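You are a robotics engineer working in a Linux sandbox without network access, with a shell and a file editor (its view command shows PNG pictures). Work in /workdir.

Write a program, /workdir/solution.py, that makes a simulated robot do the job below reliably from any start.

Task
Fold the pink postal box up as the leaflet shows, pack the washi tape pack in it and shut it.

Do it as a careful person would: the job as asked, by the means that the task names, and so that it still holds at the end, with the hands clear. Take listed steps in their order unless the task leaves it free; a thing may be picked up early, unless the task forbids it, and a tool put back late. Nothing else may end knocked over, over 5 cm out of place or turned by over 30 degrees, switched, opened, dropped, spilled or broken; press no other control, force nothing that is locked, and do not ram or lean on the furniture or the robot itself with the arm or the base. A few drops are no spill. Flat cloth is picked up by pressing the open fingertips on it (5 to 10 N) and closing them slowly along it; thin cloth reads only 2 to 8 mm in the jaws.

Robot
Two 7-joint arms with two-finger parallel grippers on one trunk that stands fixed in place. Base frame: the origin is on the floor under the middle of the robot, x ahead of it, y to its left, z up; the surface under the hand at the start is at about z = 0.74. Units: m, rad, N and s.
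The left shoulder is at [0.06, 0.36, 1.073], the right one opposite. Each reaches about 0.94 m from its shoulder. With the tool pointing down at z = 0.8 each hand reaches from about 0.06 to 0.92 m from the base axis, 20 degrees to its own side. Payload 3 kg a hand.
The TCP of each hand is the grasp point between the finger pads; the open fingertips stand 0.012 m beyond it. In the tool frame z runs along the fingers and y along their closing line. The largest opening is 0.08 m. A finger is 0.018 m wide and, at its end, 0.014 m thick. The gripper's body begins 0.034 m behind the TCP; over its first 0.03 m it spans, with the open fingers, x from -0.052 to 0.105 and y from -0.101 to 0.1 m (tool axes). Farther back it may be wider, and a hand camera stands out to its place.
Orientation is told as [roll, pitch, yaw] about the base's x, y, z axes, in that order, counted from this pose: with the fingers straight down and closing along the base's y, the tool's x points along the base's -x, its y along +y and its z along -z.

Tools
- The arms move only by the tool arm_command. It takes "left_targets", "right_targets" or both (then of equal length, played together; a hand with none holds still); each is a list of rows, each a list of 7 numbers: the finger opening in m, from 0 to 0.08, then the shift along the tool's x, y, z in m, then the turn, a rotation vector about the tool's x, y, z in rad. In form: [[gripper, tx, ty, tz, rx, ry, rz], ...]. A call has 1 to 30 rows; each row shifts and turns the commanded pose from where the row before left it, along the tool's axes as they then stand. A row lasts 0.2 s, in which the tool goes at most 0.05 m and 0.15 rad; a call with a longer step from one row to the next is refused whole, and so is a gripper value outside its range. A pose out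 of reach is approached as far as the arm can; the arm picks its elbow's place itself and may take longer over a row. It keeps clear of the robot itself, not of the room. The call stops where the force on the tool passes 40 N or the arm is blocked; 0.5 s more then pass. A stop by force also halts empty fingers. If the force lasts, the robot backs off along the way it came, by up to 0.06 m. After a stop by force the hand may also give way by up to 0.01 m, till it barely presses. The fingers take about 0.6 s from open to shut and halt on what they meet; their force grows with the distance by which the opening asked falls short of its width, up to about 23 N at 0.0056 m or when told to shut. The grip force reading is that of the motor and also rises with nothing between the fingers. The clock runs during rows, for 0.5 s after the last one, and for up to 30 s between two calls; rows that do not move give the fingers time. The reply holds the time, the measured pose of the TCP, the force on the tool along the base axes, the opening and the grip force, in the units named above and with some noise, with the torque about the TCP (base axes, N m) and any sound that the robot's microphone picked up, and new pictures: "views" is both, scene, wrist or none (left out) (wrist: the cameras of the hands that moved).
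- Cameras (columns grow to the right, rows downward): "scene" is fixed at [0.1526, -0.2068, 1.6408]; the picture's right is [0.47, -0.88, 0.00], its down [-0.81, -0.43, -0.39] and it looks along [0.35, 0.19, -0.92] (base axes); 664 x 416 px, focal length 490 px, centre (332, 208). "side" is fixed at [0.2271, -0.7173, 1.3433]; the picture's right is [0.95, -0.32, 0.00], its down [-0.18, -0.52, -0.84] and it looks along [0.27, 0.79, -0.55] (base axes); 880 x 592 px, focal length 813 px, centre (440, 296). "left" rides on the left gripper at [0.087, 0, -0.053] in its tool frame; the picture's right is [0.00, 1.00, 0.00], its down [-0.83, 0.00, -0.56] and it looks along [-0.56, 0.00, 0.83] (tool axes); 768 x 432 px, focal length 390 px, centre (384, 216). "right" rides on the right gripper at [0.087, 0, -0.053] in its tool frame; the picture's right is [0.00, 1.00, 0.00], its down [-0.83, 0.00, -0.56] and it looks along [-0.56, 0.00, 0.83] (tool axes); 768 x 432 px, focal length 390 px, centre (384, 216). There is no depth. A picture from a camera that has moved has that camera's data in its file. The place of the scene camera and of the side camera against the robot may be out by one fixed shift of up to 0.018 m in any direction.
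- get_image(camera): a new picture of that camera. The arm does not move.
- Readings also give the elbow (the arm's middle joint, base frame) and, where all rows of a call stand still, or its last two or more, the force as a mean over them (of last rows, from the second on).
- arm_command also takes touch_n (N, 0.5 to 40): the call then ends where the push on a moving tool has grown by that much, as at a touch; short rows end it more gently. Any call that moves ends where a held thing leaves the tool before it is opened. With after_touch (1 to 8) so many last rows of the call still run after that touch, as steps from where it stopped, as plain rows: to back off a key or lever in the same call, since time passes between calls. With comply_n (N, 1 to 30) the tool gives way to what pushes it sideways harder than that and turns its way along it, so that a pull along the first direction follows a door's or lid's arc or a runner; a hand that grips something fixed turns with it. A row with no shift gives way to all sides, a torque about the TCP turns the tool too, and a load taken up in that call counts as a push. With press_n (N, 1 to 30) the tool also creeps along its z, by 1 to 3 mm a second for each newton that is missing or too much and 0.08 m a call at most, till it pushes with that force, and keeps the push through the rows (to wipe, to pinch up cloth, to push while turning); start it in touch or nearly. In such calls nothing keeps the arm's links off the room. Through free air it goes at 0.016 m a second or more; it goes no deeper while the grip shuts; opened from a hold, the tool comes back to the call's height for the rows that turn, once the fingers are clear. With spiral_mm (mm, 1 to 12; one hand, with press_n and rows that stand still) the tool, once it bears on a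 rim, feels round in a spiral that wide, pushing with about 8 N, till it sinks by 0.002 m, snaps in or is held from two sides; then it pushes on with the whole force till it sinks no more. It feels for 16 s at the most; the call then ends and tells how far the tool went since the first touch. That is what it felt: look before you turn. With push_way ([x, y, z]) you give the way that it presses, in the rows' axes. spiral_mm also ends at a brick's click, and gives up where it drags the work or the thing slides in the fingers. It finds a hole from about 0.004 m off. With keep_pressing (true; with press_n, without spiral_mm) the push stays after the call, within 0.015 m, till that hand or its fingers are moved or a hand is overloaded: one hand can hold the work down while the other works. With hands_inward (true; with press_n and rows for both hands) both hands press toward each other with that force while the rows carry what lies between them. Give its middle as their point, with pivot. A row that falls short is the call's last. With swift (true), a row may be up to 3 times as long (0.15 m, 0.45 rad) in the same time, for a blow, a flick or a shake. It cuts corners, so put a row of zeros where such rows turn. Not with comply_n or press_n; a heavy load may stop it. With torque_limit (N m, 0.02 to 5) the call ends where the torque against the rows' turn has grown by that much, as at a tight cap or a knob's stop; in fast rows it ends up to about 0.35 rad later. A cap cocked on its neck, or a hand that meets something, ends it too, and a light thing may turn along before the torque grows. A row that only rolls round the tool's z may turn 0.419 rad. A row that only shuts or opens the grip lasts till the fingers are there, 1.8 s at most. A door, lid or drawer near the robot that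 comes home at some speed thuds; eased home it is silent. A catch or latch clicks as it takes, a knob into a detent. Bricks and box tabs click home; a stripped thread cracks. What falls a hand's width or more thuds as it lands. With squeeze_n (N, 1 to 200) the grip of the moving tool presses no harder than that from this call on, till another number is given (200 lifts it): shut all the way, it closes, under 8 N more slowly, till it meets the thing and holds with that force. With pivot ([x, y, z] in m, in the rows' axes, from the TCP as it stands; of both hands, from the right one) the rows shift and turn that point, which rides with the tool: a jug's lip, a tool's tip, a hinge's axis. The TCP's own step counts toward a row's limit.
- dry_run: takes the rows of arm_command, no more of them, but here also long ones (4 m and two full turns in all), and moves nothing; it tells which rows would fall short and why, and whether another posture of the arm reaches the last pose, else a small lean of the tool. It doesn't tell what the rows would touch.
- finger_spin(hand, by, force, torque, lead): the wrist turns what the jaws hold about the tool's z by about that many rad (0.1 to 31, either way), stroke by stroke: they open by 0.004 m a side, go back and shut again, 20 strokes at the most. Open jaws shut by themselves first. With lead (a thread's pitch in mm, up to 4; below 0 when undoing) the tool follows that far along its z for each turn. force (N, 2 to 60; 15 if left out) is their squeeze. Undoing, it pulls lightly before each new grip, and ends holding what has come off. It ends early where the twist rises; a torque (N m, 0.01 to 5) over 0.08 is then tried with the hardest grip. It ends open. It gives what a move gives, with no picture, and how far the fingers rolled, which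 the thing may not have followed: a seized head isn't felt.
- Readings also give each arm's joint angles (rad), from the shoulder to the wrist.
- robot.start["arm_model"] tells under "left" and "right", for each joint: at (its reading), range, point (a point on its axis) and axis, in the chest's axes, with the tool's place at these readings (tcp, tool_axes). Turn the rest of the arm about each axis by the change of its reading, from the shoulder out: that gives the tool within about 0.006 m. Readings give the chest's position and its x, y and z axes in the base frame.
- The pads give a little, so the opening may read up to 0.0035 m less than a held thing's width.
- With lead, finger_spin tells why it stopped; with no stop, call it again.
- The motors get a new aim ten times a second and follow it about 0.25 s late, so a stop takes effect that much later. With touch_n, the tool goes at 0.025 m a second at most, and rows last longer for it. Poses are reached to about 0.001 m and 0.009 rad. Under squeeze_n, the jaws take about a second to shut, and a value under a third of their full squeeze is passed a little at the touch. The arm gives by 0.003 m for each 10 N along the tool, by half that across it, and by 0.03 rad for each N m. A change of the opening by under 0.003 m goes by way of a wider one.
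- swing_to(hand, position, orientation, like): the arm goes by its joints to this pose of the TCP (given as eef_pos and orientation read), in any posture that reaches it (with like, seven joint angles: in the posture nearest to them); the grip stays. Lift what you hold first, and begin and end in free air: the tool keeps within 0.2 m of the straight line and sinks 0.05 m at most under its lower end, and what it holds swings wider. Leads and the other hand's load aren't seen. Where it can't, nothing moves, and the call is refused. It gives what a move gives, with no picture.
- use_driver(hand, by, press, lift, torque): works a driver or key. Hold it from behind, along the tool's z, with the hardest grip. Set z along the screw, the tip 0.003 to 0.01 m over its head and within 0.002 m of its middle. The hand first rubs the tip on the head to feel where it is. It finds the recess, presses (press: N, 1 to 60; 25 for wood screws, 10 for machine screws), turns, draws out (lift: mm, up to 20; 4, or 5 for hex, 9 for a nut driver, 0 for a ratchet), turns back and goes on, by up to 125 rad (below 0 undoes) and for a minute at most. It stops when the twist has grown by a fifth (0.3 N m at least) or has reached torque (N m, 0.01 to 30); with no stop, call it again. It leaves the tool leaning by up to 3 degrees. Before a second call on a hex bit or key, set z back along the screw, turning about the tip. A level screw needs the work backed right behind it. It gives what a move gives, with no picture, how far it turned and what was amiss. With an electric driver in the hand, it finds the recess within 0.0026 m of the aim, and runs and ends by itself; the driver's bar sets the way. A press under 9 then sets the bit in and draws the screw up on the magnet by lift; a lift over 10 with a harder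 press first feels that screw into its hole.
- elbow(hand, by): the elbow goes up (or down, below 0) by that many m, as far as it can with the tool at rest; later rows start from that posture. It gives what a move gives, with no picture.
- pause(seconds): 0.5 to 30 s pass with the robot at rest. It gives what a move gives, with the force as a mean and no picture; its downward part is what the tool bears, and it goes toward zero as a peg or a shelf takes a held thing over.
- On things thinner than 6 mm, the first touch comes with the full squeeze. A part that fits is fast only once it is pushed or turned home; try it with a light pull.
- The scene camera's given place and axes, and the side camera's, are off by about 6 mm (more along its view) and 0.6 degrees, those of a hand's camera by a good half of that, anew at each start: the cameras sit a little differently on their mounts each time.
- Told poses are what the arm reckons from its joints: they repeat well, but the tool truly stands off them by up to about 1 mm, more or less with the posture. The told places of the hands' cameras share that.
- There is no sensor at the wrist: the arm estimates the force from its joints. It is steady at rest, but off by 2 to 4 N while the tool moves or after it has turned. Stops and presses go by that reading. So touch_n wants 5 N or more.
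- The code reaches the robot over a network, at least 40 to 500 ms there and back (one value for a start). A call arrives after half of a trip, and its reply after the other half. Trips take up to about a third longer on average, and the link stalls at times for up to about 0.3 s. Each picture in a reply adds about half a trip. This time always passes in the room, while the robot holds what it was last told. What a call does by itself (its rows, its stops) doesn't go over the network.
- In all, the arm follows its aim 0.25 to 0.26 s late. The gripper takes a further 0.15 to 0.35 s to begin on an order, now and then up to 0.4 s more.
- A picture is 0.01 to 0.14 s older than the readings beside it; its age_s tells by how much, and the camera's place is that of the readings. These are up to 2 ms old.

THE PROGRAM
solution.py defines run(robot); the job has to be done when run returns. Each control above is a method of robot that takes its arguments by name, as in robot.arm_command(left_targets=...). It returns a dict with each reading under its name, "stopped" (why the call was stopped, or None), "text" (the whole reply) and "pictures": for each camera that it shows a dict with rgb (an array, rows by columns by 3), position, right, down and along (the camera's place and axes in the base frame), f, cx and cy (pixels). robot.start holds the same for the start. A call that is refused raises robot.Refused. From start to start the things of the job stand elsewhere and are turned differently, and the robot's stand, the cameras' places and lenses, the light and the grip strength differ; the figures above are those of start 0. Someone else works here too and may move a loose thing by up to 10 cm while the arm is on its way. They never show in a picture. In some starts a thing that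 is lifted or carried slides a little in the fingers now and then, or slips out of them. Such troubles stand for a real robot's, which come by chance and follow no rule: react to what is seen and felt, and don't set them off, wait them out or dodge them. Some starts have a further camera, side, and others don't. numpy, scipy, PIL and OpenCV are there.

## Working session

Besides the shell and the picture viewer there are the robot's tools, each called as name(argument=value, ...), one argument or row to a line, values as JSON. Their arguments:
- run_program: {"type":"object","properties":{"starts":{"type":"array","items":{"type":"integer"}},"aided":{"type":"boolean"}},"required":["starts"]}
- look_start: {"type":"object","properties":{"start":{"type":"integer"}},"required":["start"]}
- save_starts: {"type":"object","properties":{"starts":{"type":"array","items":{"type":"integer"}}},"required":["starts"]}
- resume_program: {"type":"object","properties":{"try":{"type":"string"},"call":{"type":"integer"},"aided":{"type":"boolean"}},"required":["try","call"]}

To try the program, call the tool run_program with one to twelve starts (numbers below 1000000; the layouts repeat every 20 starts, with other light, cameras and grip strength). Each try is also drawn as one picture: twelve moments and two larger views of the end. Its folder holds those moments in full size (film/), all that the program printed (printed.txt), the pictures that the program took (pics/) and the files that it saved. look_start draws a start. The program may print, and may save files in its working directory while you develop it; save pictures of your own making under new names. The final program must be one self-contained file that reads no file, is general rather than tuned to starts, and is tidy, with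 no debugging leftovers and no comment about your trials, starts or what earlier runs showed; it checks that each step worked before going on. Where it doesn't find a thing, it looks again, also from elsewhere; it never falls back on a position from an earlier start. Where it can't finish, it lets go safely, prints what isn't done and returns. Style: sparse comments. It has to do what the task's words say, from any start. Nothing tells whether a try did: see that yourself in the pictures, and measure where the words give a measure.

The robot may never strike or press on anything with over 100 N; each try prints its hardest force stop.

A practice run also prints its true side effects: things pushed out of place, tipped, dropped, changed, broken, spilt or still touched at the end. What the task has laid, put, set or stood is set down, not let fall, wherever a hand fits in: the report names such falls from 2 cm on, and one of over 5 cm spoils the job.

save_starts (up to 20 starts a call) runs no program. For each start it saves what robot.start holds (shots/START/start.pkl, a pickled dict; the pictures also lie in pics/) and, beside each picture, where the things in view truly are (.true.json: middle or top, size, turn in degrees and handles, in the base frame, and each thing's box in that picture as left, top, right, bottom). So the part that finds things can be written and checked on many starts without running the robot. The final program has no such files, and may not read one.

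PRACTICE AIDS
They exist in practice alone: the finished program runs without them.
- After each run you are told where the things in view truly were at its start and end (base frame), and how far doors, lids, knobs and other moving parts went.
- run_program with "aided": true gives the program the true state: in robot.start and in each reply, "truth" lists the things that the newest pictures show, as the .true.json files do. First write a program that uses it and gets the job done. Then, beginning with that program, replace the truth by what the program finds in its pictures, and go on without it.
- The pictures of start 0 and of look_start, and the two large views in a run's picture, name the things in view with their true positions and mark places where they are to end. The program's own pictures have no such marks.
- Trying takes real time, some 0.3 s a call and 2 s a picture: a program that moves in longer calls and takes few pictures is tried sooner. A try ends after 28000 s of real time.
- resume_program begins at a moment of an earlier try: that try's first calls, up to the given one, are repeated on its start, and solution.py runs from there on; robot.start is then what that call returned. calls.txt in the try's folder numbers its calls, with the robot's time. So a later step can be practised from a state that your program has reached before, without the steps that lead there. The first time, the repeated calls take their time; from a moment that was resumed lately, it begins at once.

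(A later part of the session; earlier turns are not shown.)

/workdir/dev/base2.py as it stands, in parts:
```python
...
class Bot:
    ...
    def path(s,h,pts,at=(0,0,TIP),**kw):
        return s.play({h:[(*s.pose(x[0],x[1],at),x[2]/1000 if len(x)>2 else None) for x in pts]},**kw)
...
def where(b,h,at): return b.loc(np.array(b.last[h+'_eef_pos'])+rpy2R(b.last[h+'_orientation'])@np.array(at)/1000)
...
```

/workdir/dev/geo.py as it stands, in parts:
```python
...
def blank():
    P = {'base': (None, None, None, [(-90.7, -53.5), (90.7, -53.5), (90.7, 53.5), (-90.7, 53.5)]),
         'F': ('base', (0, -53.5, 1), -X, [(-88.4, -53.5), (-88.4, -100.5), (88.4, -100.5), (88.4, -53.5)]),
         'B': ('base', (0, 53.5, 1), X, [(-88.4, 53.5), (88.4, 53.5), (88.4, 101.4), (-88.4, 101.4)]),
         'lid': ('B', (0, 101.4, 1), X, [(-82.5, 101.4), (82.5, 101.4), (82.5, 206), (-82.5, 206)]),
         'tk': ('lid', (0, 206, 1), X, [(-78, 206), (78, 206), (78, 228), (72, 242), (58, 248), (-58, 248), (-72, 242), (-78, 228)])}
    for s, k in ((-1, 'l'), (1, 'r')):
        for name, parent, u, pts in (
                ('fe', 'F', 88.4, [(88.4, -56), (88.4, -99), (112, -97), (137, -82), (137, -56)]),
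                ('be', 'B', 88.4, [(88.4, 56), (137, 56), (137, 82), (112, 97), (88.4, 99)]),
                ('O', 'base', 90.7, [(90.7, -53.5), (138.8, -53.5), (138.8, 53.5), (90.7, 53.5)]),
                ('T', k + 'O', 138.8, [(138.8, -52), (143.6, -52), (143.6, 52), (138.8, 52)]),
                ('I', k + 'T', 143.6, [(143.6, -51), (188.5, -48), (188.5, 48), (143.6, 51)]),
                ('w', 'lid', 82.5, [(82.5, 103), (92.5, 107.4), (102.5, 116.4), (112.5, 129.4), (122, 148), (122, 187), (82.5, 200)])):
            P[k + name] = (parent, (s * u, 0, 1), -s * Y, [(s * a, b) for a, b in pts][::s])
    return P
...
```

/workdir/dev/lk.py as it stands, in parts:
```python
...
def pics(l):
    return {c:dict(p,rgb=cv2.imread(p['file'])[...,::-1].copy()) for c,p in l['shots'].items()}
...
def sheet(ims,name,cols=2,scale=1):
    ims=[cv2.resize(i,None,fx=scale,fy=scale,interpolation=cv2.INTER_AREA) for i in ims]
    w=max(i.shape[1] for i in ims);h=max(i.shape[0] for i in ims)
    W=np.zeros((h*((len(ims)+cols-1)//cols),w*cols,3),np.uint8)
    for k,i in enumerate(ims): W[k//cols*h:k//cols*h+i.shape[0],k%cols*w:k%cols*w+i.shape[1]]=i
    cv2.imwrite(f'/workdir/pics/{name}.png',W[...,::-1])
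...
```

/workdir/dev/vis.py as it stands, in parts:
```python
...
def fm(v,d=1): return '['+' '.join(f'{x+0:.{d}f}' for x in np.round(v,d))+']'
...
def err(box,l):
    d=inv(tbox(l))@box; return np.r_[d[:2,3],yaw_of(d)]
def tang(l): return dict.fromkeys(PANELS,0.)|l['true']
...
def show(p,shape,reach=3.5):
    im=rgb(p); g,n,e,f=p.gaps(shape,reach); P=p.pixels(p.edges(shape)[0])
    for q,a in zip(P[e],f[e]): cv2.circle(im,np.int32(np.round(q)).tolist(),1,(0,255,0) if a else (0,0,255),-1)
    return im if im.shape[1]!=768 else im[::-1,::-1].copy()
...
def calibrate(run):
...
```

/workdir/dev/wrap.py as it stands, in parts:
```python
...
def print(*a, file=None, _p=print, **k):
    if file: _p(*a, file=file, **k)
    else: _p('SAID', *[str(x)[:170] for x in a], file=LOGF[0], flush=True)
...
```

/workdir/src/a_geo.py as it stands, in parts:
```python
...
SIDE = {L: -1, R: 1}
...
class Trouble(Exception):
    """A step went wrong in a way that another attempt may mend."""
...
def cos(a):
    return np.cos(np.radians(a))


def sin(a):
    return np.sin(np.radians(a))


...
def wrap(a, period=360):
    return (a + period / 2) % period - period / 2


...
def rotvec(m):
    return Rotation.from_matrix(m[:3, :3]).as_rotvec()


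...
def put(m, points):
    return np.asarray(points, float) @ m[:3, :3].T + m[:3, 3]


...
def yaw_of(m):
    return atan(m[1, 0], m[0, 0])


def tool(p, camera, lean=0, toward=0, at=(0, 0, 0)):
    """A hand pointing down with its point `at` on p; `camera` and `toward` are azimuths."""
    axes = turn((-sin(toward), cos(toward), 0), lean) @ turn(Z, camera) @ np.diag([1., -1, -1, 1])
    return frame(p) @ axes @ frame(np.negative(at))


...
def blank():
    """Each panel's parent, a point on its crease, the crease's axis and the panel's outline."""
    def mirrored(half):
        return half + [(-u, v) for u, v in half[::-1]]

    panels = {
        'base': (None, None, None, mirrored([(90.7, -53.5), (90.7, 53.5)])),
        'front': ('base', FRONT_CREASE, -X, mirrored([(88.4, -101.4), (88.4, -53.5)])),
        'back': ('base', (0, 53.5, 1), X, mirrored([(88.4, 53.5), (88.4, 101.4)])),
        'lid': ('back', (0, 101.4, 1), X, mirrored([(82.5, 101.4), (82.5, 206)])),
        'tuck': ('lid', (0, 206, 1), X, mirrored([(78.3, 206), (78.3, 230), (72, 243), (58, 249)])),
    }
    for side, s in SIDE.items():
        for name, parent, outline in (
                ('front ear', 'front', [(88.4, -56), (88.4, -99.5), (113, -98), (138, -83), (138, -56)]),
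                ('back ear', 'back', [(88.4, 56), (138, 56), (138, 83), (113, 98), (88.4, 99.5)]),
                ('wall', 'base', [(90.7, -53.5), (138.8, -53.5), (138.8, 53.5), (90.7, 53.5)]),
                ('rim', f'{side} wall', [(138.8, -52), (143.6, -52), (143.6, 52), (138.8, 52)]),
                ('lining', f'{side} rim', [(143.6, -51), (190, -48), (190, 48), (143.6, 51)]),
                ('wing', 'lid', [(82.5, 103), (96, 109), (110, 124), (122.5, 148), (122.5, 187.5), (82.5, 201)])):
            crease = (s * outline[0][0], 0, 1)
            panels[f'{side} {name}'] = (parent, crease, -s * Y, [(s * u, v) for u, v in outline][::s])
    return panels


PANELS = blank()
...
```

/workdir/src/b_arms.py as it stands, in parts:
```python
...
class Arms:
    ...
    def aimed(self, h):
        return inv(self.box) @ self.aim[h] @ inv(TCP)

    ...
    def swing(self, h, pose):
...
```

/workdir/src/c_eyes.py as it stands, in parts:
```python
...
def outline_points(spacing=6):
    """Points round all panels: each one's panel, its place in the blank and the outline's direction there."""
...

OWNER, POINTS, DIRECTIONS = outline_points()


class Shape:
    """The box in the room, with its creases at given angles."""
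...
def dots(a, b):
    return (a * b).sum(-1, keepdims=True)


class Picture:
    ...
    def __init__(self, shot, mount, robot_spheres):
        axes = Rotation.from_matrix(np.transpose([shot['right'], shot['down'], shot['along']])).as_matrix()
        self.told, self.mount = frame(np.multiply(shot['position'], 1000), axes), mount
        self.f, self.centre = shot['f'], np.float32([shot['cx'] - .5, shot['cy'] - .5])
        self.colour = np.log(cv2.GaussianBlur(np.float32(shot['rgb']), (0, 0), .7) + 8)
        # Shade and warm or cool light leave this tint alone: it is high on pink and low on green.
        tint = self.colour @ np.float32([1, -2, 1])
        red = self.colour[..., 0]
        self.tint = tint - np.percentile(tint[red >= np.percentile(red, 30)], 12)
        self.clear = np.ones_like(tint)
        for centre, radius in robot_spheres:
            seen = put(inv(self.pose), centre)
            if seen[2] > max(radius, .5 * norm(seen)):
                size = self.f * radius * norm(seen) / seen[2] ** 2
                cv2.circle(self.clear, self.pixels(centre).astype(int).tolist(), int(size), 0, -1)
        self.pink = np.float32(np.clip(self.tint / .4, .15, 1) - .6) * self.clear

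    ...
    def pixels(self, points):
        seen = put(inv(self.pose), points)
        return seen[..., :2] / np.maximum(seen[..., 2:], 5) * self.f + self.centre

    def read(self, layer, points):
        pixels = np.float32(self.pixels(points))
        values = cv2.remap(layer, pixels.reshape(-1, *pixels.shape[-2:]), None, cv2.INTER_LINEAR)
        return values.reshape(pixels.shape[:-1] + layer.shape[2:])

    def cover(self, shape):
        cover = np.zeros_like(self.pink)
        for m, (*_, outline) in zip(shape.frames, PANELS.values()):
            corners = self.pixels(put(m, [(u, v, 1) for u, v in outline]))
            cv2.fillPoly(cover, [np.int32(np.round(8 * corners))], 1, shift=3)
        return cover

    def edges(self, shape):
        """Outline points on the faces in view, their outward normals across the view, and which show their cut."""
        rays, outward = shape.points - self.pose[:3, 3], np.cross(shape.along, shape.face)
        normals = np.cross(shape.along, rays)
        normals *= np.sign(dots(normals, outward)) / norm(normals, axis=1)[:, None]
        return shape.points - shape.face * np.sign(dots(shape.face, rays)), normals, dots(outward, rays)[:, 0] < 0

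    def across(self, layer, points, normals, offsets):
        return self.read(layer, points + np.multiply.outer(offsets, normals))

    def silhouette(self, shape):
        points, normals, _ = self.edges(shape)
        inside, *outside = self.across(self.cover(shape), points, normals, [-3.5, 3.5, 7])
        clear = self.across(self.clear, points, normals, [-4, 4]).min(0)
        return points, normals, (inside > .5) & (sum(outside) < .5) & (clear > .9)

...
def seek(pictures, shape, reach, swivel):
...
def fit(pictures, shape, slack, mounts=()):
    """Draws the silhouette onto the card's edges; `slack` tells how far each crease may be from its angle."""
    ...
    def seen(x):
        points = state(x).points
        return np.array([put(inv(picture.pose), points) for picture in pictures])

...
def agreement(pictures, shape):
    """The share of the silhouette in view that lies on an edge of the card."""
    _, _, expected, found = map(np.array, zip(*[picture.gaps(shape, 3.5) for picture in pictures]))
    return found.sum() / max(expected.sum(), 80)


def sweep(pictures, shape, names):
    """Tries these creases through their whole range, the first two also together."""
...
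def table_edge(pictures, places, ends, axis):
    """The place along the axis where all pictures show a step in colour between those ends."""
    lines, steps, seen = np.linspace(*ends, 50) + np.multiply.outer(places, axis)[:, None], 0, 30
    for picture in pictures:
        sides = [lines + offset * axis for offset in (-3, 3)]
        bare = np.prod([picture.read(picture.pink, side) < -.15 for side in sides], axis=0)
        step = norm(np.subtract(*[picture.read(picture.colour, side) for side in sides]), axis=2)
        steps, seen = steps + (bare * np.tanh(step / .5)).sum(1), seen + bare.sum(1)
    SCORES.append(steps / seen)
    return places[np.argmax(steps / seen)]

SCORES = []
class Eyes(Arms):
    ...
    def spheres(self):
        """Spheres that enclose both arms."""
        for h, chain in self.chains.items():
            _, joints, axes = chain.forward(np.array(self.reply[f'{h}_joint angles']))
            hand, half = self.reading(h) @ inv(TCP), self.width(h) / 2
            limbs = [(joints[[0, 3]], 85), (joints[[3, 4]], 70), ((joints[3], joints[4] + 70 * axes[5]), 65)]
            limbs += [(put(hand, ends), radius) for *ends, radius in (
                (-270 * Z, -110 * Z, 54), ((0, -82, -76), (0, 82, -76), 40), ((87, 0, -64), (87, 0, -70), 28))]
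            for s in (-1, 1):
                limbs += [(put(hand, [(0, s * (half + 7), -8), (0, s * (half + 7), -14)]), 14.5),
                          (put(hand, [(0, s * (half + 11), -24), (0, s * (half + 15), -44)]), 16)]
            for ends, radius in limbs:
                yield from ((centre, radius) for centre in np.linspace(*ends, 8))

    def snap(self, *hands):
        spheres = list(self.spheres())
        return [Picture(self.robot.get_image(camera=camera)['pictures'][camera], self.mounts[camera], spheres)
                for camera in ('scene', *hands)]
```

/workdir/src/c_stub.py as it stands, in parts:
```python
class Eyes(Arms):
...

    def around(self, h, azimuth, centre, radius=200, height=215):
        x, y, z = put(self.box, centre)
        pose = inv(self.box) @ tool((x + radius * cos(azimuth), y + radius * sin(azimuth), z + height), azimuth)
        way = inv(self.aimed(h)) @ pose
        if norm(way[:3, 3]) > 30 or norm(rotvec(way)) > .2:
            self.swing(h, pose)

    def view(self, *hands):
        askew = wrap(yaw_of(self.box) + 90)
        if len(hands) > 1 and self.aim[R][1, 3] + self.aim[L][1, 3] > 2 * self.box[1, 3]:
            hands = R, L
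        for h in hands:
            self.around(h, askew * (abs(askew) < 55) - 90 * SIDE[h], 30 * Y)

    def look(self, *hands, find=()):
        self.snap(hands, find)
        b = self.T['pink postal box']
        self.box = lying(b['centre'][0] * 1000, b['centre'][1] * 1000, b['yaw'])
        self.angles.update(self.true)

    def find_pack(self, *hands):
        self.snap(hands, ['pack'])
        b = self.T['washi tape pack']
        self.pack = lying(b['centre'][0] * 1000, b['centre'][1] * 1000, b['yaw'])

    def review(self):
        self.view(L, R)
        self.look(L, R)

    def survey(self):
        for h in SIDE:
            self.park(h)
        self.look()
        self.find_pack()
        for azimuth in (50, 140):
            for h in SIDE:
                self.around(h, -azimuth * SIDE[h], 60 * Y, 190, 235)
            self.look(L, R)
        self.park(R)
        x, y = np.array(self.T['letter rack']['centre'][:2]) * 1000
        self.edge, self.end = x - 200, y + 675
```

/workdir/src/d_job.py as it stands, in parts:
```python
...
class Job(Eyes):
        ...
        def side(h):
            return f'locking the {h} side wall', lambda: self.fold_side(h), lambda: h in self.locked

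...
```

View /workdir/pics/m1.png

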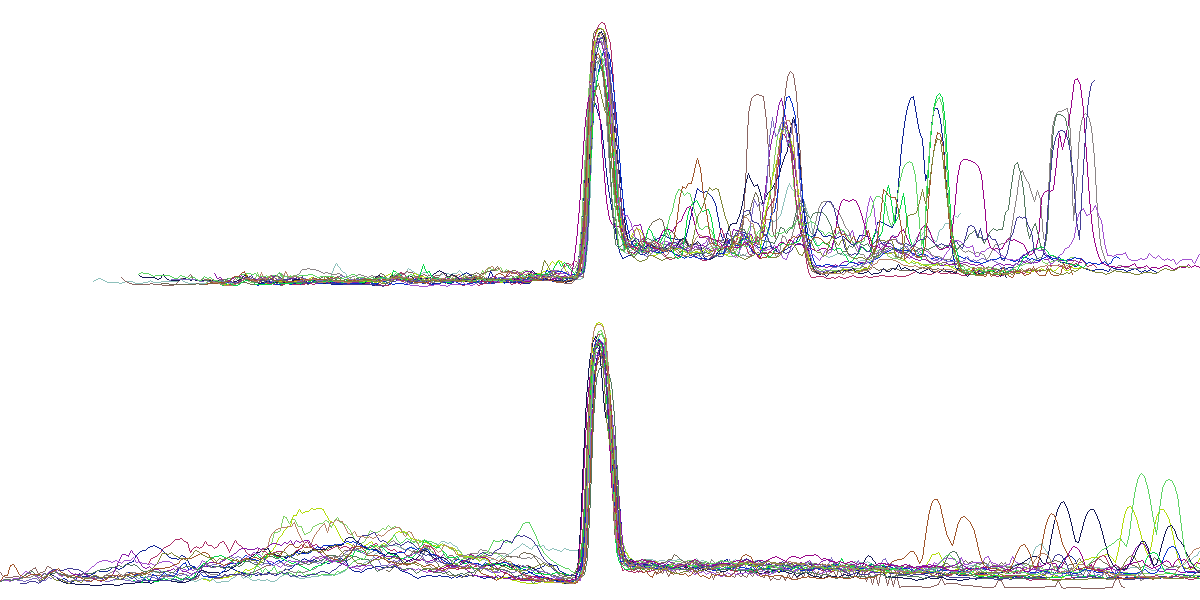

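View /workdir/pics/m2.png

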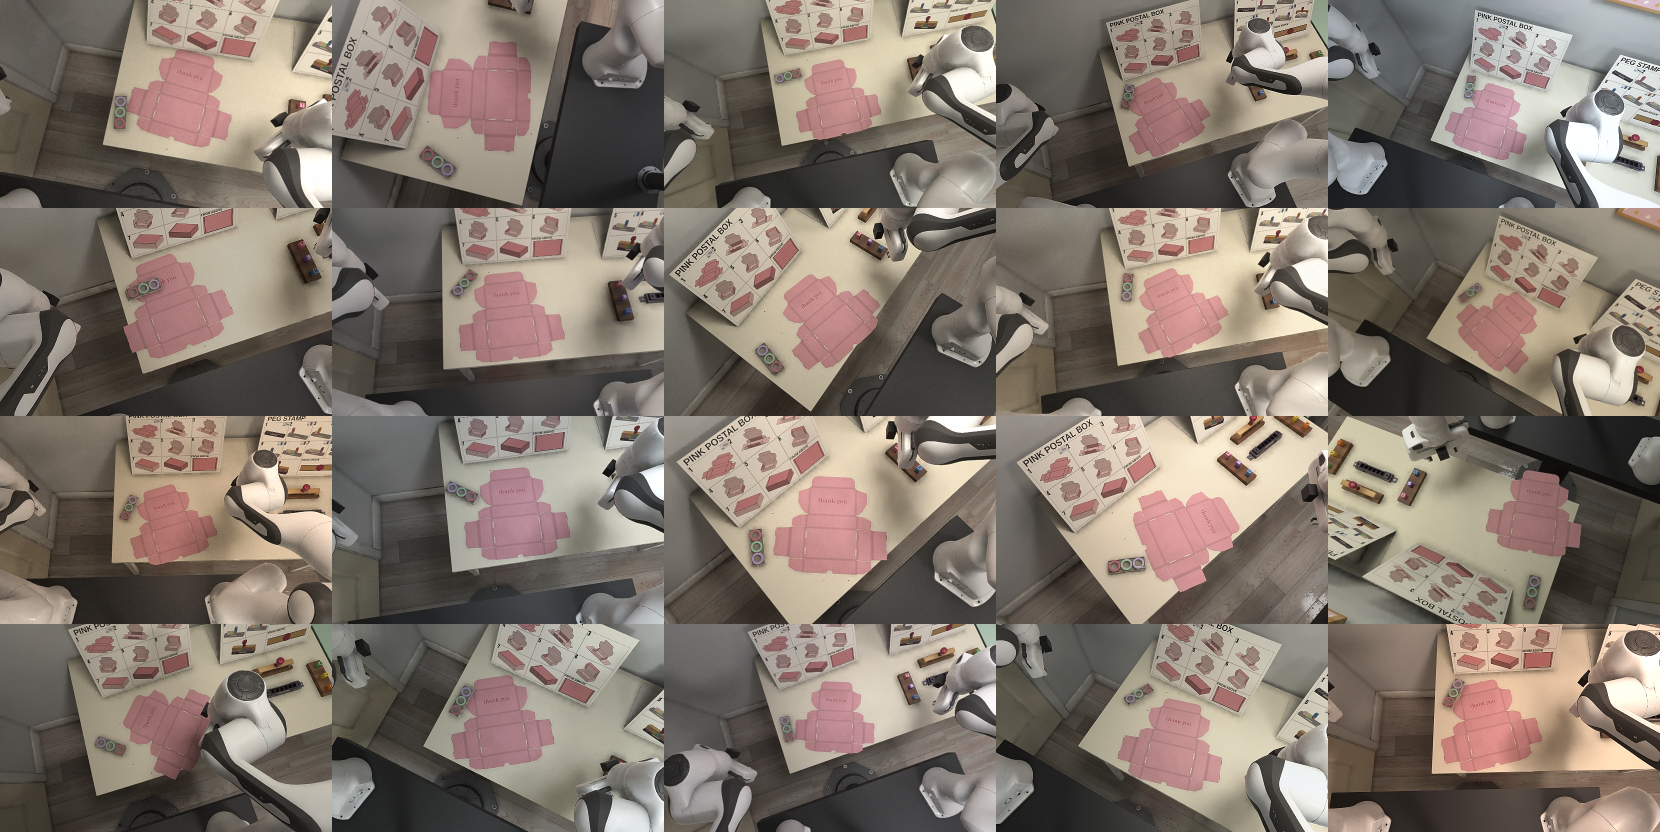

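```bash
cd /workdir && python - <<'E'
s=open('src/c_eyes.py').read()
s=s.replace('''    """The place along the axis where all pictures show a step in colour between those ends."""''','''    """The first of these places along the axis where the colour changes all the way between those ends."""''')
s=s.replace('''    SCORES.append(steps / seen)
    return places[np.argmax(steps / seen)]
''','''    steps = steps / seen
    if steps.max() < .3:
        raise Trouble("the table's edge isn't seen")
    first = np.argmax(steps > .55 * steps.max())
    return places[first + steps[first:first + 8].argmax()]
''')
s=s.rstrip('\n')+'''

    def around(self, h, azimuth, centre, radius=200, height=215):
        x, y, z = put(self.box, centre)
        pose = inv(self.box) @ tool((x + radius * cos(azimuth), y + radius * sin(azimuth), z + height), azimuth)
        way = inv(self.aimed(h)) @ pose
        if norm(way[:3, 3]) > 30 or norm(rotvec(way)) > .2:
            self.swing(h, pose)

    def view(self, *hands):
        """Takes these hands to where their cameras see the box from either side."""
        askew = wrap(yaw_of(self.box) + 90)
        if len(hands) > 1 and self.aim[R][1, 3] + self.aim[L][1, 3] > 2 * self.box[1, 3]:
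            hands = R, L
        for h in hands:
            self.around(h, askew * (abs(askew) < 55) - 90 * SIDE[h], 30 * Y)

    def slack(self, find):
        slack = {}
        for name, (parent, *_) in PANELS.items():
            walled_in = name.split()[0] in self.locked and 'wing' not in name
            if (self.angles[name] or parent in slack or name in find) and not walled_in:
                slack[name] = 1 if self.locked and name in ('front', 'back') else 4
        return slack

    def look(self, *hands, find=()):
        """Measures the box anew; the creases in `find` may be far from their expected angles."""
        def match(shape):
            shape = fit(pictures, shape, self.slack(find))
            if find:
                shape = fit(pictures, sweep(pictures, Shape(shape.box, self.angles), find), self.slack(find))
            return agreement(pictures, shape), shape

        pictures, expected = self.snap(*hands), Shape(self.box, self.angles)
        matches = [match(expected)]
        if matches[0][0] < .85:
            matches.append(match(seek(pictures, expected, 120, 30)))
        share, shape = max(matches, key=lambda pair: pair[0])
        SCORES.append((share, len(matches), shape, pictures))
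        if share < .6:
            raise Trouble("the box isn't seen as expected")
        self.box, self.angles = shape.box, shape.angles


'''
open('src/c_eyes.py','w').write(s)
E
cat > dev/v1.py <<'E'
import sys; sys.path.insert(0,'/workdir/dev')
from vis import *
def short(n): return n if ' ' not in n else n[0] + {'wall': 'O', 'rim': 'T', 'lining': 'I', 'wing': 'w', 'front ear': 'fe', 'back ear': 'be'}[n.split(' ', 1)[1]]
ims=[]
for run in sys.argv[1].split(','):
    e,Ls,s=calibrate(run); print(run); E=[]
    prev=dict(e.angles)
    for l in Ls[4:]:
        if l['find']==['pack']: continue
        for n,a in l['angles'].items():
            if a!=prev[n] and isinstance(a,int): e.angles[n]=a
        if l['find']==['front']: e.angles['front']=88
        prev=l['angles']|l['true']
        e.box=l['box']; e.locked=l['locked']; e.robot.p=pics(l); e.reply=l['reply']; t=time.time()
        try: e.look(*[c for c in l['shots'] if c!='scene'],find=l['find'])
        except Trouble as x: print(x)
        share,k,sh,P=SCORES[-1]; T=tang(l); d=err(sh.box,l); E.append(d)
        bad=' '.join(f'{short(n)}={a:.0f}({T[n]:.0f})' for n,a in sh.angles.items() if abs(a-T[n])>4 and (n in l['find'] or 'ear' not in n))
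        if share<.85 or abs(d[:2]).max()>2 or abs(d[2])>1.2 or bad or 'all' in sys.argv:
            print(' ',l['n'],l['step'][-14:],fm(d),f'{share:.2f}',k,f'{time.time()-t:.1f}s',bad)
        if str(l['n']) in sys.argv[2:]: ims+=[show(p,sh) for p in P]
    print(' mean',fm(np.mean(E,0)),'sd',fm(np.std(E,0)))
if ims: sheet(ims,'m1',3,.8)
E
python dev/v1.py 074_start8,071_start3,071_start17
```

```text
074_start8
  110  the back wall [-0.5 -0.8 0.5] 0.99 1 0.1s front=85(90)
  137 ht back ear in [-0.7 0.5 0.2] 0.93 1 0.1s front=83(90)
  145 ht back ear in [-0.3 0.5 0.1] 0.91 1 0.4s front=83(90)
  147 t front ear in [-0.4 0.4 0.2] 0.92 1 0.1s front=83(90)
  155 t front ear in [-0.3 -0.2 0.2] 0.91 1 0.4s front=83(90)
  178 ft back ear in [-0.6 -0.9 0.1] 0.85 2 0.9s 
  188 t front ear in [-0.7 -0.8 0.1] 0.84 2 0.9s 
  190 left side wall [-1.2 -0.9 0.1] 0.84 2 0.3s 
  208 left side wall [-0.6 -2.3 -0.1] 0.87 1 0.1s lid=-57(-62)
  215 ight side wall [-0.1 -1.1 -0.1] 0.90 1 0.2s lid=-58(-62)
  221 ight side wall [-0.6 -1.1 0.1] 0.90 1 0.1s lid=-57(-62)
  240 ight side wall [-0.3 -1.4 0.5] 0.91 1 0.1s lid=-57(-62)
  242 right lid wing [0.1 -1.4 0.7] 0.91 1 0.1s lid=-58(-62)
  255 right lid wing [0.6 -1.1 -0.3] 0.81 2 3.3s 
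  270  left lid wing [-2.1 -1.8 0.2] 0.93 1 0.1s 
  314  the tuck flap [-1.8 -0.8 -0.4] 0.79 2 0.4s 
the box isn't seen as expected
  339  the tuck flap [-0.7 -1.4 -0.2] 0.51 2 0.5s back=83(88) lid=-69(-3) tuck=-1(56)
  343 utting the lid [-0.8 -1.4 -0.1] 0.77 2 3.3s back=83(88) lid=8(-3) tuck=4(56)
  356 utting the lid [-1.2 -0.4 0.4] 0.78 2 1.4s 
 mean [-0.5 -0.8 0.2] sd [0.8 0.6 0.3]
071_start3
  267 ht back ear in [-1.1 2.5 -0.5] 0.96 1 0.4s tuck=-5(-0)
  269 t front ear in [-1.1 2.6 -0.5] 0.95 1 0.1s tuck=-6(-0)
  277 t front ear in [-0.2 2.2 -0.2] 0.96 1 0.4s tuck=-5(-0)
  286 ft back ear in [0.1 1.8 0.1] 0.96 1 0.2s tuck=-5(-0)
  292 ft back ear in [0.0 1.2 0.6] 0.95 1 0.1s tuck=-6(-0)
  300 ft back ear in [-0.2 2.1 0.2] 0.97 1 0.4s tuck=-5(-0)
  302 t front ear in [0.0 1.1 0.2] 0.96 1 0.1s tuck=-5(-0)
  310 t front ear in [-0.2 0.8 0.2] 0.94 1 0.4s tuck=-5(-0)
  312 left side wall [-0.2 0.7 0.2] 0.94 1 0.1s tuck=-5(-0) rw=-5(-0)
  330 left side wall [0.0 -0.7 -0.3] 0.96 1 0.1s tuck=-5(-0) rw=-6(-0)
  337 ight side wall [-1.3 1.3 0.0] 0.95 1 0.2s tuck=-6(-0)
  343 ight side wall [-1.1 1.9 -0.1] 0.98 1 0.1s tuck=-7(-0)
  362 ight side wall [-0.5 1.3 -0.1] 0.96 1 0.1s tuck=-6(-0)
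  364 right lid wing [-0.3 1.3 0.0] 0.94 1 0.1s tuck=-6(-0)
  377 right lid wing [0.0 1.2 -0.2] 0.96 1 1.5s tuck=-5(-0)
  386  left lid wing [-1.0 2.4 -0.3] 0.92 1 0.2s tuck=-6(-0)
  392  left lid wing [0.0 1.9 0.6] 0.94 1 0.1s tuck=-5(-0)
  405  left lid wing [-0.3 1.9 -0.2] 0.94 1 1.5s lw=90(96)
  419 the washi tape [-0.3 1.3 0.0] 0.93 1 0.1s lw=90(96)
 mean [-0.3 1.0 0.1] sd [0.8 1.0 0.3]
071_start17
  219 t front ear in [-0.9 0.9 0.6] 0.87 1 0.4s lfe=93(88)
  240 left side wall [-0.8 -1.1 0.5] 0.82 2 0.3s 
  383 utting the lid [-0.6 0.4 0.3] 0.97 1 0.6s lid=94(89)
 mean [-0.3 0.2 0.4] sd [0.7 0.7 0.3]
```

```bash
cd /workdir && python dev/v1.py 074_start8 188 255 314 356 >/dev/null
```

```text
(no output)
```

View /workdir/pics/m1.png

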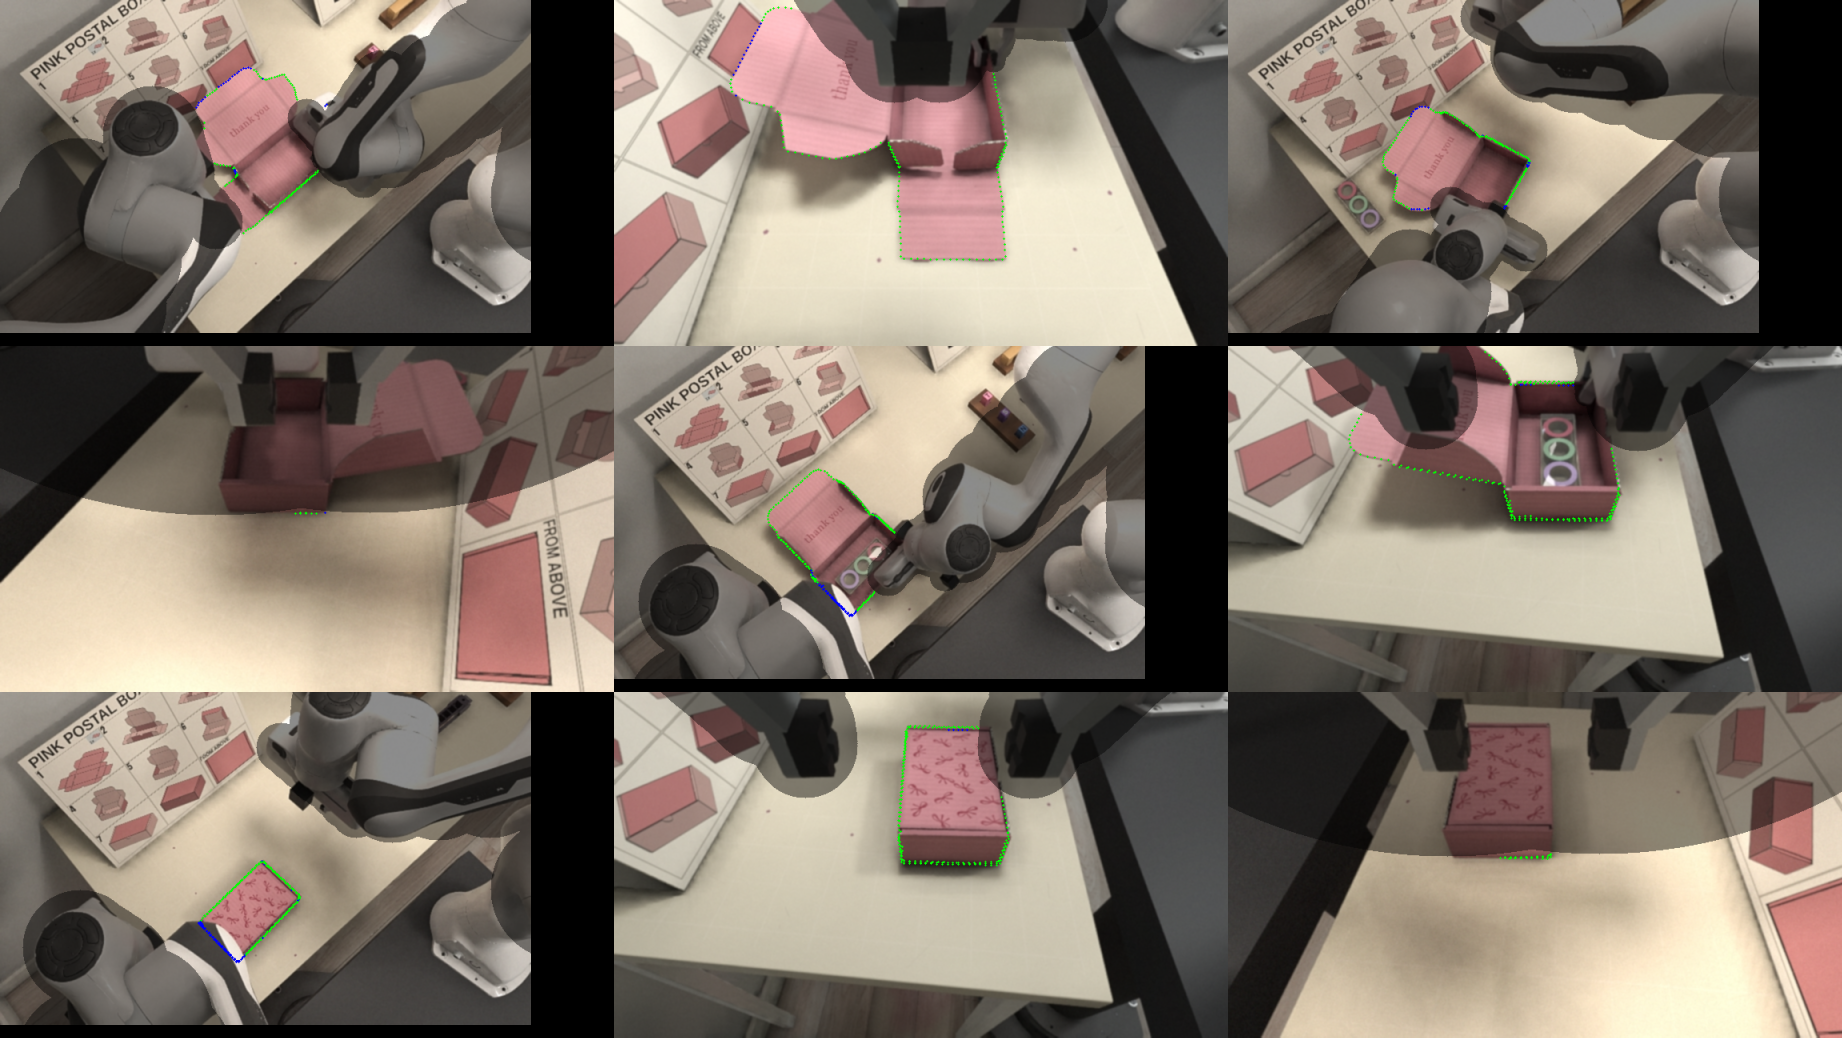

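```bash
cd /workdir && python - <<'E'
s=open('src/c_eyes.py').read()
def rep(a,b):
    global s
    assert a in s,a; s=s.replace(a,b)
rep('''OWNER, POINTS, DIRECTIONS = outline_points()
''','''OWNER, POINTS, DIRECTIONS = outline_points()
ON_CREASE = ((norm(POINTS - POINTS.T, axis=1) < 3.5) & (OWNER != OWNER[:, None])).any(1, keepdims=True)
''')
rep('''            if seen[2] > max(radius, .5 * norm(seen)):''','''            if seen[2] > max(1.6 * radius, .5 * norm(seen)):''')
rep("joints[4] + 70 * axes[5]","joints[4] + 70 * SIDE[h] * axes[5]")
rep('''        pixels = np.float32(self.pixels(points))
        values''','''        pixels = np.float32(self.pixels(points) * len(layer) / len(self.pink))
        values''')
rep('''    def cover(self, shape):
        cover = np.zeros_like(self.pink)
''','''    def cover(self, shape, fineness=1):
        cover = np.zeros(np.multiply(self.pink.shape, fineness), np.uint8)
''')
rep("np.round(8 * corners)","np.round(8 * fineness * corners)")
rep('''        return shape.points - shape.face * np.sign(dots(shape.face, rays)), normals, dots(outward, rays)[:, 0] < 0
''','''        points = shape.points + np.where(ON_CREASE, normals, -shape.face * np.sign(dots(shape.face, rays)))
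        return points, normals, ((dots(outward, rays) < 0) & ~ON_CREASE)[:, 0]
''')
rep('''        inside, *outside = self.across(self.cover(shape), points, normals, [-3.5, 3.5, 7])
''','''        inside, *outside = self.across(self.cover(shape, 3), shape.points, normals, [-4, 1.2, 3, 6])
''')
rep("(inside > .5) & (sum(outside) < .5)","(inside == 1) & (sum(outside) == 0)")
open('src/c_eyes.py','w').write(s)
E
python dev/v1.py 074_start8,071_start3,071_start17,071_start11 | grep -v "s tuck=-[567](-0)$"
```

```text
074_start8
  164 ft back ear in [-0.9 -1.3 0.7] 0.95 1 0.2s tuck=-4(0)
  170 ft back ear in [0.2 -0.2 0.7] 0.85 1 0.1s tuck=-5(0)
  178 ft back ear in [-0.3 -0.9 0.2] 0.85 2 0.9s tuck=-5(0)
  180 t front ear in [-0.3 -0.9 0.2] 0.84 2 0.3s tuck=-5(0)
  188 t front ear in [-0.2 -0.4 0.3] 0.83 2 0.9s tuck=-6(0)
  190 left side wall [-0.3 -0.5 0.2] 0.84 2 0.3s tuck=-6(0)
  208 left side wall [1.2 -1.6 0.4] 0.86 1 0.1s lid=-57(-62) tuck=-6(0)
  221 ight side wall [-0.8 0.1 -0.4] 0.94 1 0.1s tuck=-4(0)
  240 ight side wall [-1.7 -0.2 -0.3] 0.94 1 0.1s tuck=-4(0)
  242 right lid wing [-1.5 -0.2 -0.3] 0.93 1 0.1s tuck=-4(0)
the box isn't seen as expected
  339  the tuck flap [-0.4 -1.3 0.0] 0.56 2 0.5s back=84(88) lid=-69(-3) tuck=-5(56)
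  343 utting the lid [-0.2 -0.8 0.4] 0.89 1 1.5s back=84(88) lid=8(-3) tuck=0(56)
 mean [-0.4 -0.7 0.3] sd [0.7 0.4 0.3]
071_start3
  259 ht back ear in [-1.3 2.0 -0.2] 0.94 1 0.1s 
  267 ht back ear in [-1.3 1.7 -0.3] 0.96 1 0.4s tuck=-4(-0)
  277 t front ear in [-1.4 2.6 -0.4] 0.95 1 0.4s tuck=-5(-0) rfe=91(86)
  300 ft back ear in [0.5 1.7 0.1] 0.95 1 0.4s tuck=-4(-0) rw=-5(-0)
  302 t front ear in [0.4 0.5 0.1] 0.95 1 0.1s tuck=-4(-0) rw=-6(-0)
  310 t front ear in [0.8 0.8 0.2] 0.95 1 0.4s tuck=-4(-0) rw=-6(-0)
  312 left side wall [0.8 0.8 0.2] 0.95 1 0.1s rw=-7(-0)
  330 left side wall [1.9 -0.2 0.1] 0.95 1 0.1s tuck=-5(-0) rw=-8(-0)
  364 right lid wing [-2.4 1.4 -0.3] 0.93 1 0.1s tuck=-5(-0) lw=-4(0)
  377 right lid wing [-2.0 1.2 -0.5] 0.93 1 1.4s lw=-4(0)
  405  left lid wing [1.5 2.0 0.2] 0.94 1 1.4s tuck=-5(-0) lw=90(96)
  419 the washi tape [-1.8 1.4 -0.5] 0.94 1 0.1s tuck=-5(-0) lw=91(96)
 mean [-0.2 1.0 0.1] sd [1.2 0.9 0.4]
071_start17
  240 left side wall [1.0 -0.4 0.9] 0.82 2 0.3s 
  302  left lid wing [0.5 1.4 1.3] 0.85 2 0.3s 
  314  left lid wing [1.4 1.4 1.2] 0.84 2 3.1s 
  345  the tuck flap [0.6 0.4 1.1] 0.97 1 0.1s tuck=-4(-0)
 mean [-0.3 0.3 0.4] sd [0.7 0.6 0.4]
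071_start11
the box isn't seen as expected
  84 the front wall [103.0 46.0 47.6] 0.21 2 0.4s 
  216 ft back ear in [-1.0 1.6 -0.2] 0.97 1 0.4s tuck=-4(-0)
  218 t front ear in [-0.9 1.6 -0.2] 0.97 1 0.1s tuck=-4(-0)
  246 left side wall [0.1 0.4 0.0] 0.90 1 0.1s tuck=-7(-0) lT=90(86)
  253 ight side wall [-1.7 0.7 -0.5] 0.83 2 0.5s tuck=-5(-0) lT=90(86)
  259 ight side wall [-1.6 0.4 -0.5] 0.93 1 0.1s tuck=-5(-0) lT=90(86)
  278 ight side wall [-2.2 0.3 -0.4] 0.92 1 0.1s tuck=-5(-0) lT=90(86)
  280 right lid wing [-2.2 0.3 -0.4] 0.90 1 0.1s tuck=-5(-0) lT=90(86)
  293 right lid wing [-2.1 0.0 0.0] 0.88 1 1.4s lT=90(86)
  302  left lid wing [-1.3 3.7 0.6] 0.94 1 0.2s tuck=-5(-0) lT=90(86)
  308  left lid wing [0.3 2.4 0.0] 0.90 1 0.1s tuck=-6(-0) lT=90(86)
  321  left lid wing [0.0 2.1 -0.1] 0.90 1 1.4s tuck=-5(-0) lT=90(86)
  335 the washi tape [-2.5 0.7 -0.9] 0.88 1 0.1s lT=90(86)
  346  the tuck flap [0.7 0.7 -0.4] 0.84 2 0.5s lT=90(86)
  352  the tuck flap [0.0 1.2 0.2] 0.91 1 0.1s tuck=-5(-0) lT=90(86)
  372  the tuck flap [0.1 0.9 -0.2] 0.89 1 2.0s lT=90(86)
  376 utting the lid [0.3 1.9 0.6] 0.90 1 1.4s lT=90(86)
  390 utting the lid [0.6 0.4 -0.4] 0.96 1 0.6s lT=90(86)
  394 utting the lid [0.6 0.3 -0.5] 0.90 1 1.4s lT=90(86)
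  408 utting the lid [0.0 0.9 -0.2] 0.95 1 0.1s lT=90(86)
  412 utting the lid [0.3 1.1 0.0] 0.94 1 1.4s lT=90(86)
  426 utting the lid [1.0 8.5 -0.7] 0.97 1 0.1s lT=90(86)
  430 utting the lid [1.2 9.0 -0.5] 0.95 1 1.4s lT=90(86)
  443 utting the lid [1.0 8.3 -0.5] 0.97 1 0.1s lT=90(86)
 mean [1.5 2.5 0.8] sd [15.0 6.7 6.9]
```

```bash
cd /workdir && python - <<'E'
s=open('src/c_eyes.py').read()
def rep(a,b):
    global s
    assert a in s,a; s=s.replace(a,b)
rep('''ON_CREASE = ((norm(POINTS - POINTS.T, axis=1) < 3.5) & (OWNER != OWNER[:, None])).any(1, keepdims=True)
''','')
rep('''        points = shape.points + np.where(ON_CREASE, normals, -shape.face * np.sign(dots(shape.face, rays)))
        return points, normals, ((dots(outward, rays) < 0) & ~ON_CREASE)[:, 0]
''','''        return shape.points - shape.face * np.sign(dots(shape.face, rays)), normals, dots(outward, rays)[:, 0] < 0
''')
rep('''        matches = [match(expected)]
        if matches[0][0] < .85:
            matches.append(match(seek(pictures, expected, 120, 30)))
        share, shape = max(matches, key=lambda pair: pair[0])
        SCORES.append((share, len(matches), shape, pictures))
''','''        share, shape = match(expected)
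        for enough, reach, swivel in ((.85, 120, 30), (.65, 200, 180)):
            if share < enough:
                share, shape = max((share, shape), match(seek(pictures, expected, reach, swivel)), key=lambda m: m[0])
        SCORES.append((share, '', shape, pictures))
''')
open('src/c_eyes.py','w').write(s)
s=open('src/a_geo.py').read()
rep("(72, 243), (58, 249)","(72, 242), (58, 248)")
open('src/a_geo.py','w').write(s)
E
sed -i "s/abs(a-T\[n\])>4 /abs(a-T[n])>(3.5 if n in ('lid','back') else 7) /" dev/v1.py
python dev/v1.py 074_start8,071_start3,071_start17,062_start14,065_start0,065_start5;python dev/v1.py 071_start11 302 426 376
```

```text
Still running in the background as job /tmp/bash_jobs.1000/1713f879b94a (pid 10434).
```

View /workdir/pics/m1.png

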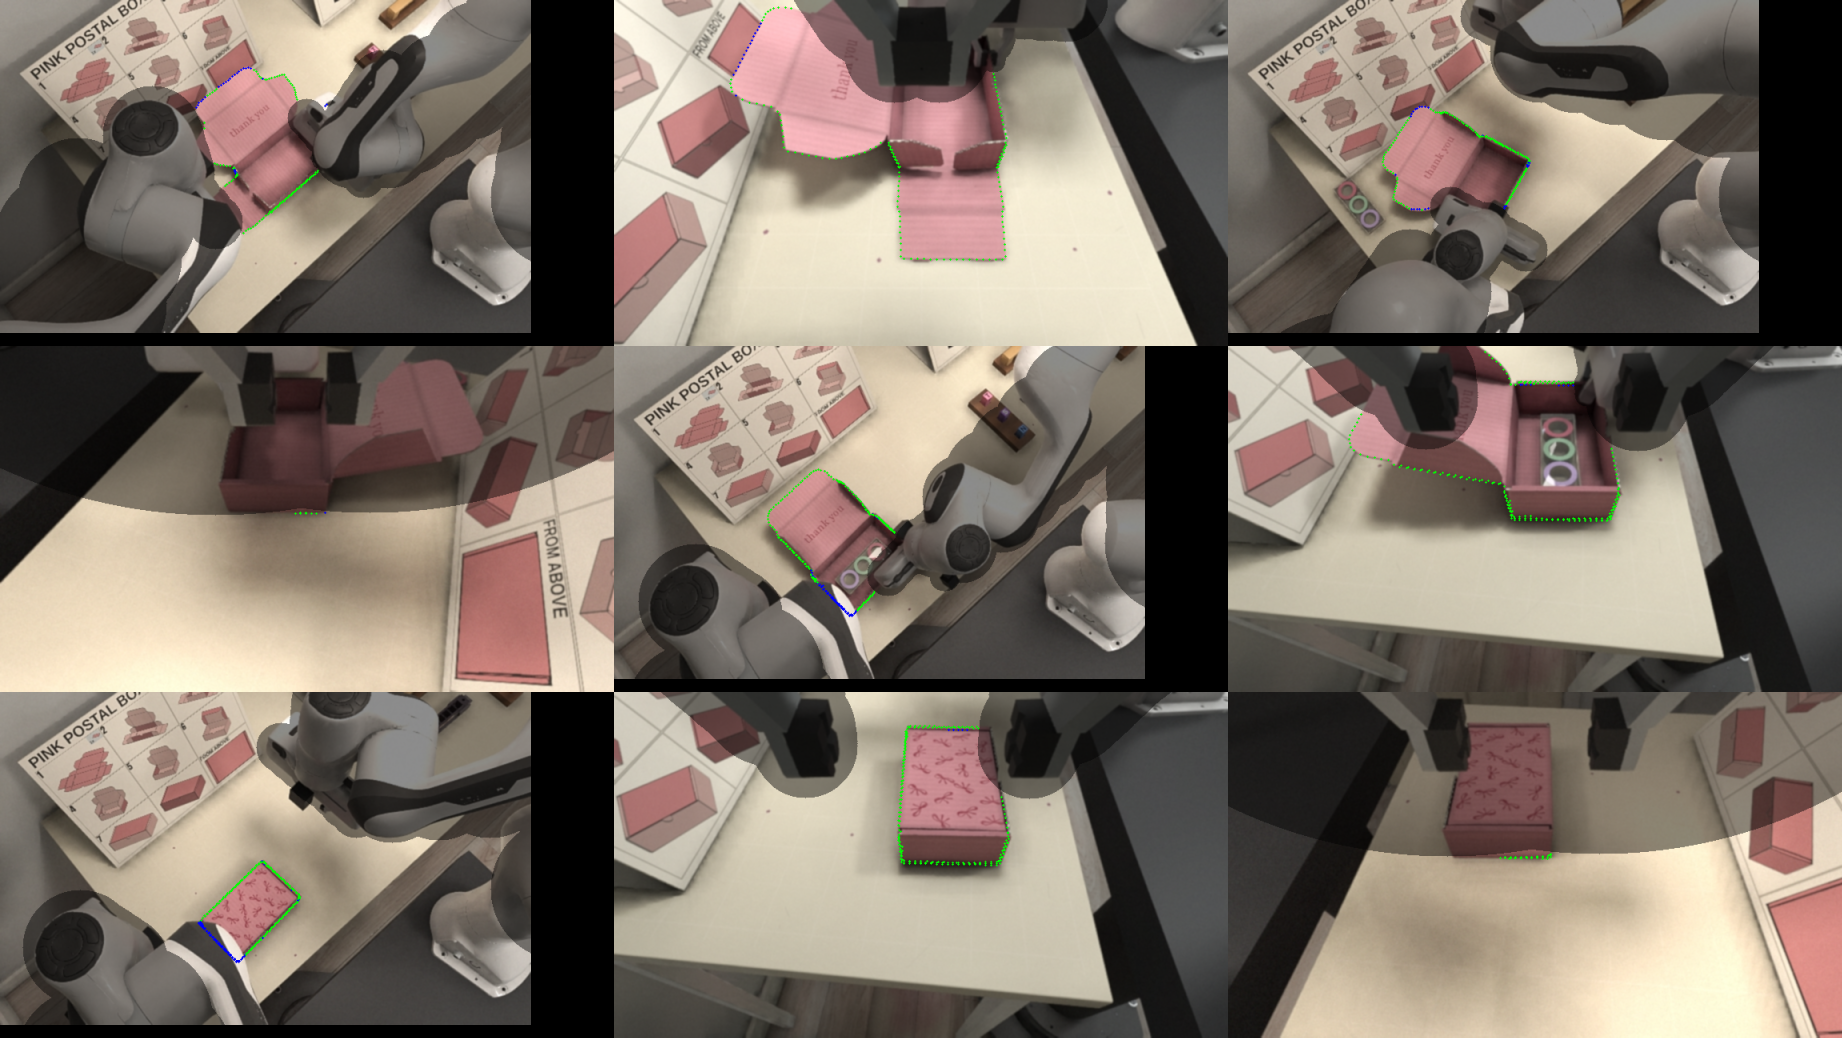

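```bash
cat /tmp/bash_jobs.1000/1713f879b94a/stdout /tmp/bash_jobs.1000/1713f879b94a/stderr; ps aux --sort=-%cpu | head -5 | cut -c1-200; uptime; free -m
```

```text
bash: line 307: 10438 Killed                     python dev/v1.py 074_start8,071_start3,071_start17,062_start14,065_start0,065_start5
USER       PID %CPU %MEM    VSZ   RSS TTY      STAT START   TIME COMMAND
root        51  3.3  0.0      0     0 ?        S    00:07   8:42 [kswapd0]
root         1  0.4  0.3  66520 14180 ?        S<Ll 00:07   1:03 /process_api --firecracker-init --addr 0.0.0.0:2024 --max-ws-buffer-size 32768 --block-local-connections --log-vsock-port 5002 --contro
 04:30:41 up  4:23,  0 users,  load average: 3.63, 2.94, 1.88
               total        used        free      shared  buff/cache   available
Mem:            3984         618        3294          13         292        3366
Swap:              0           0           0
```

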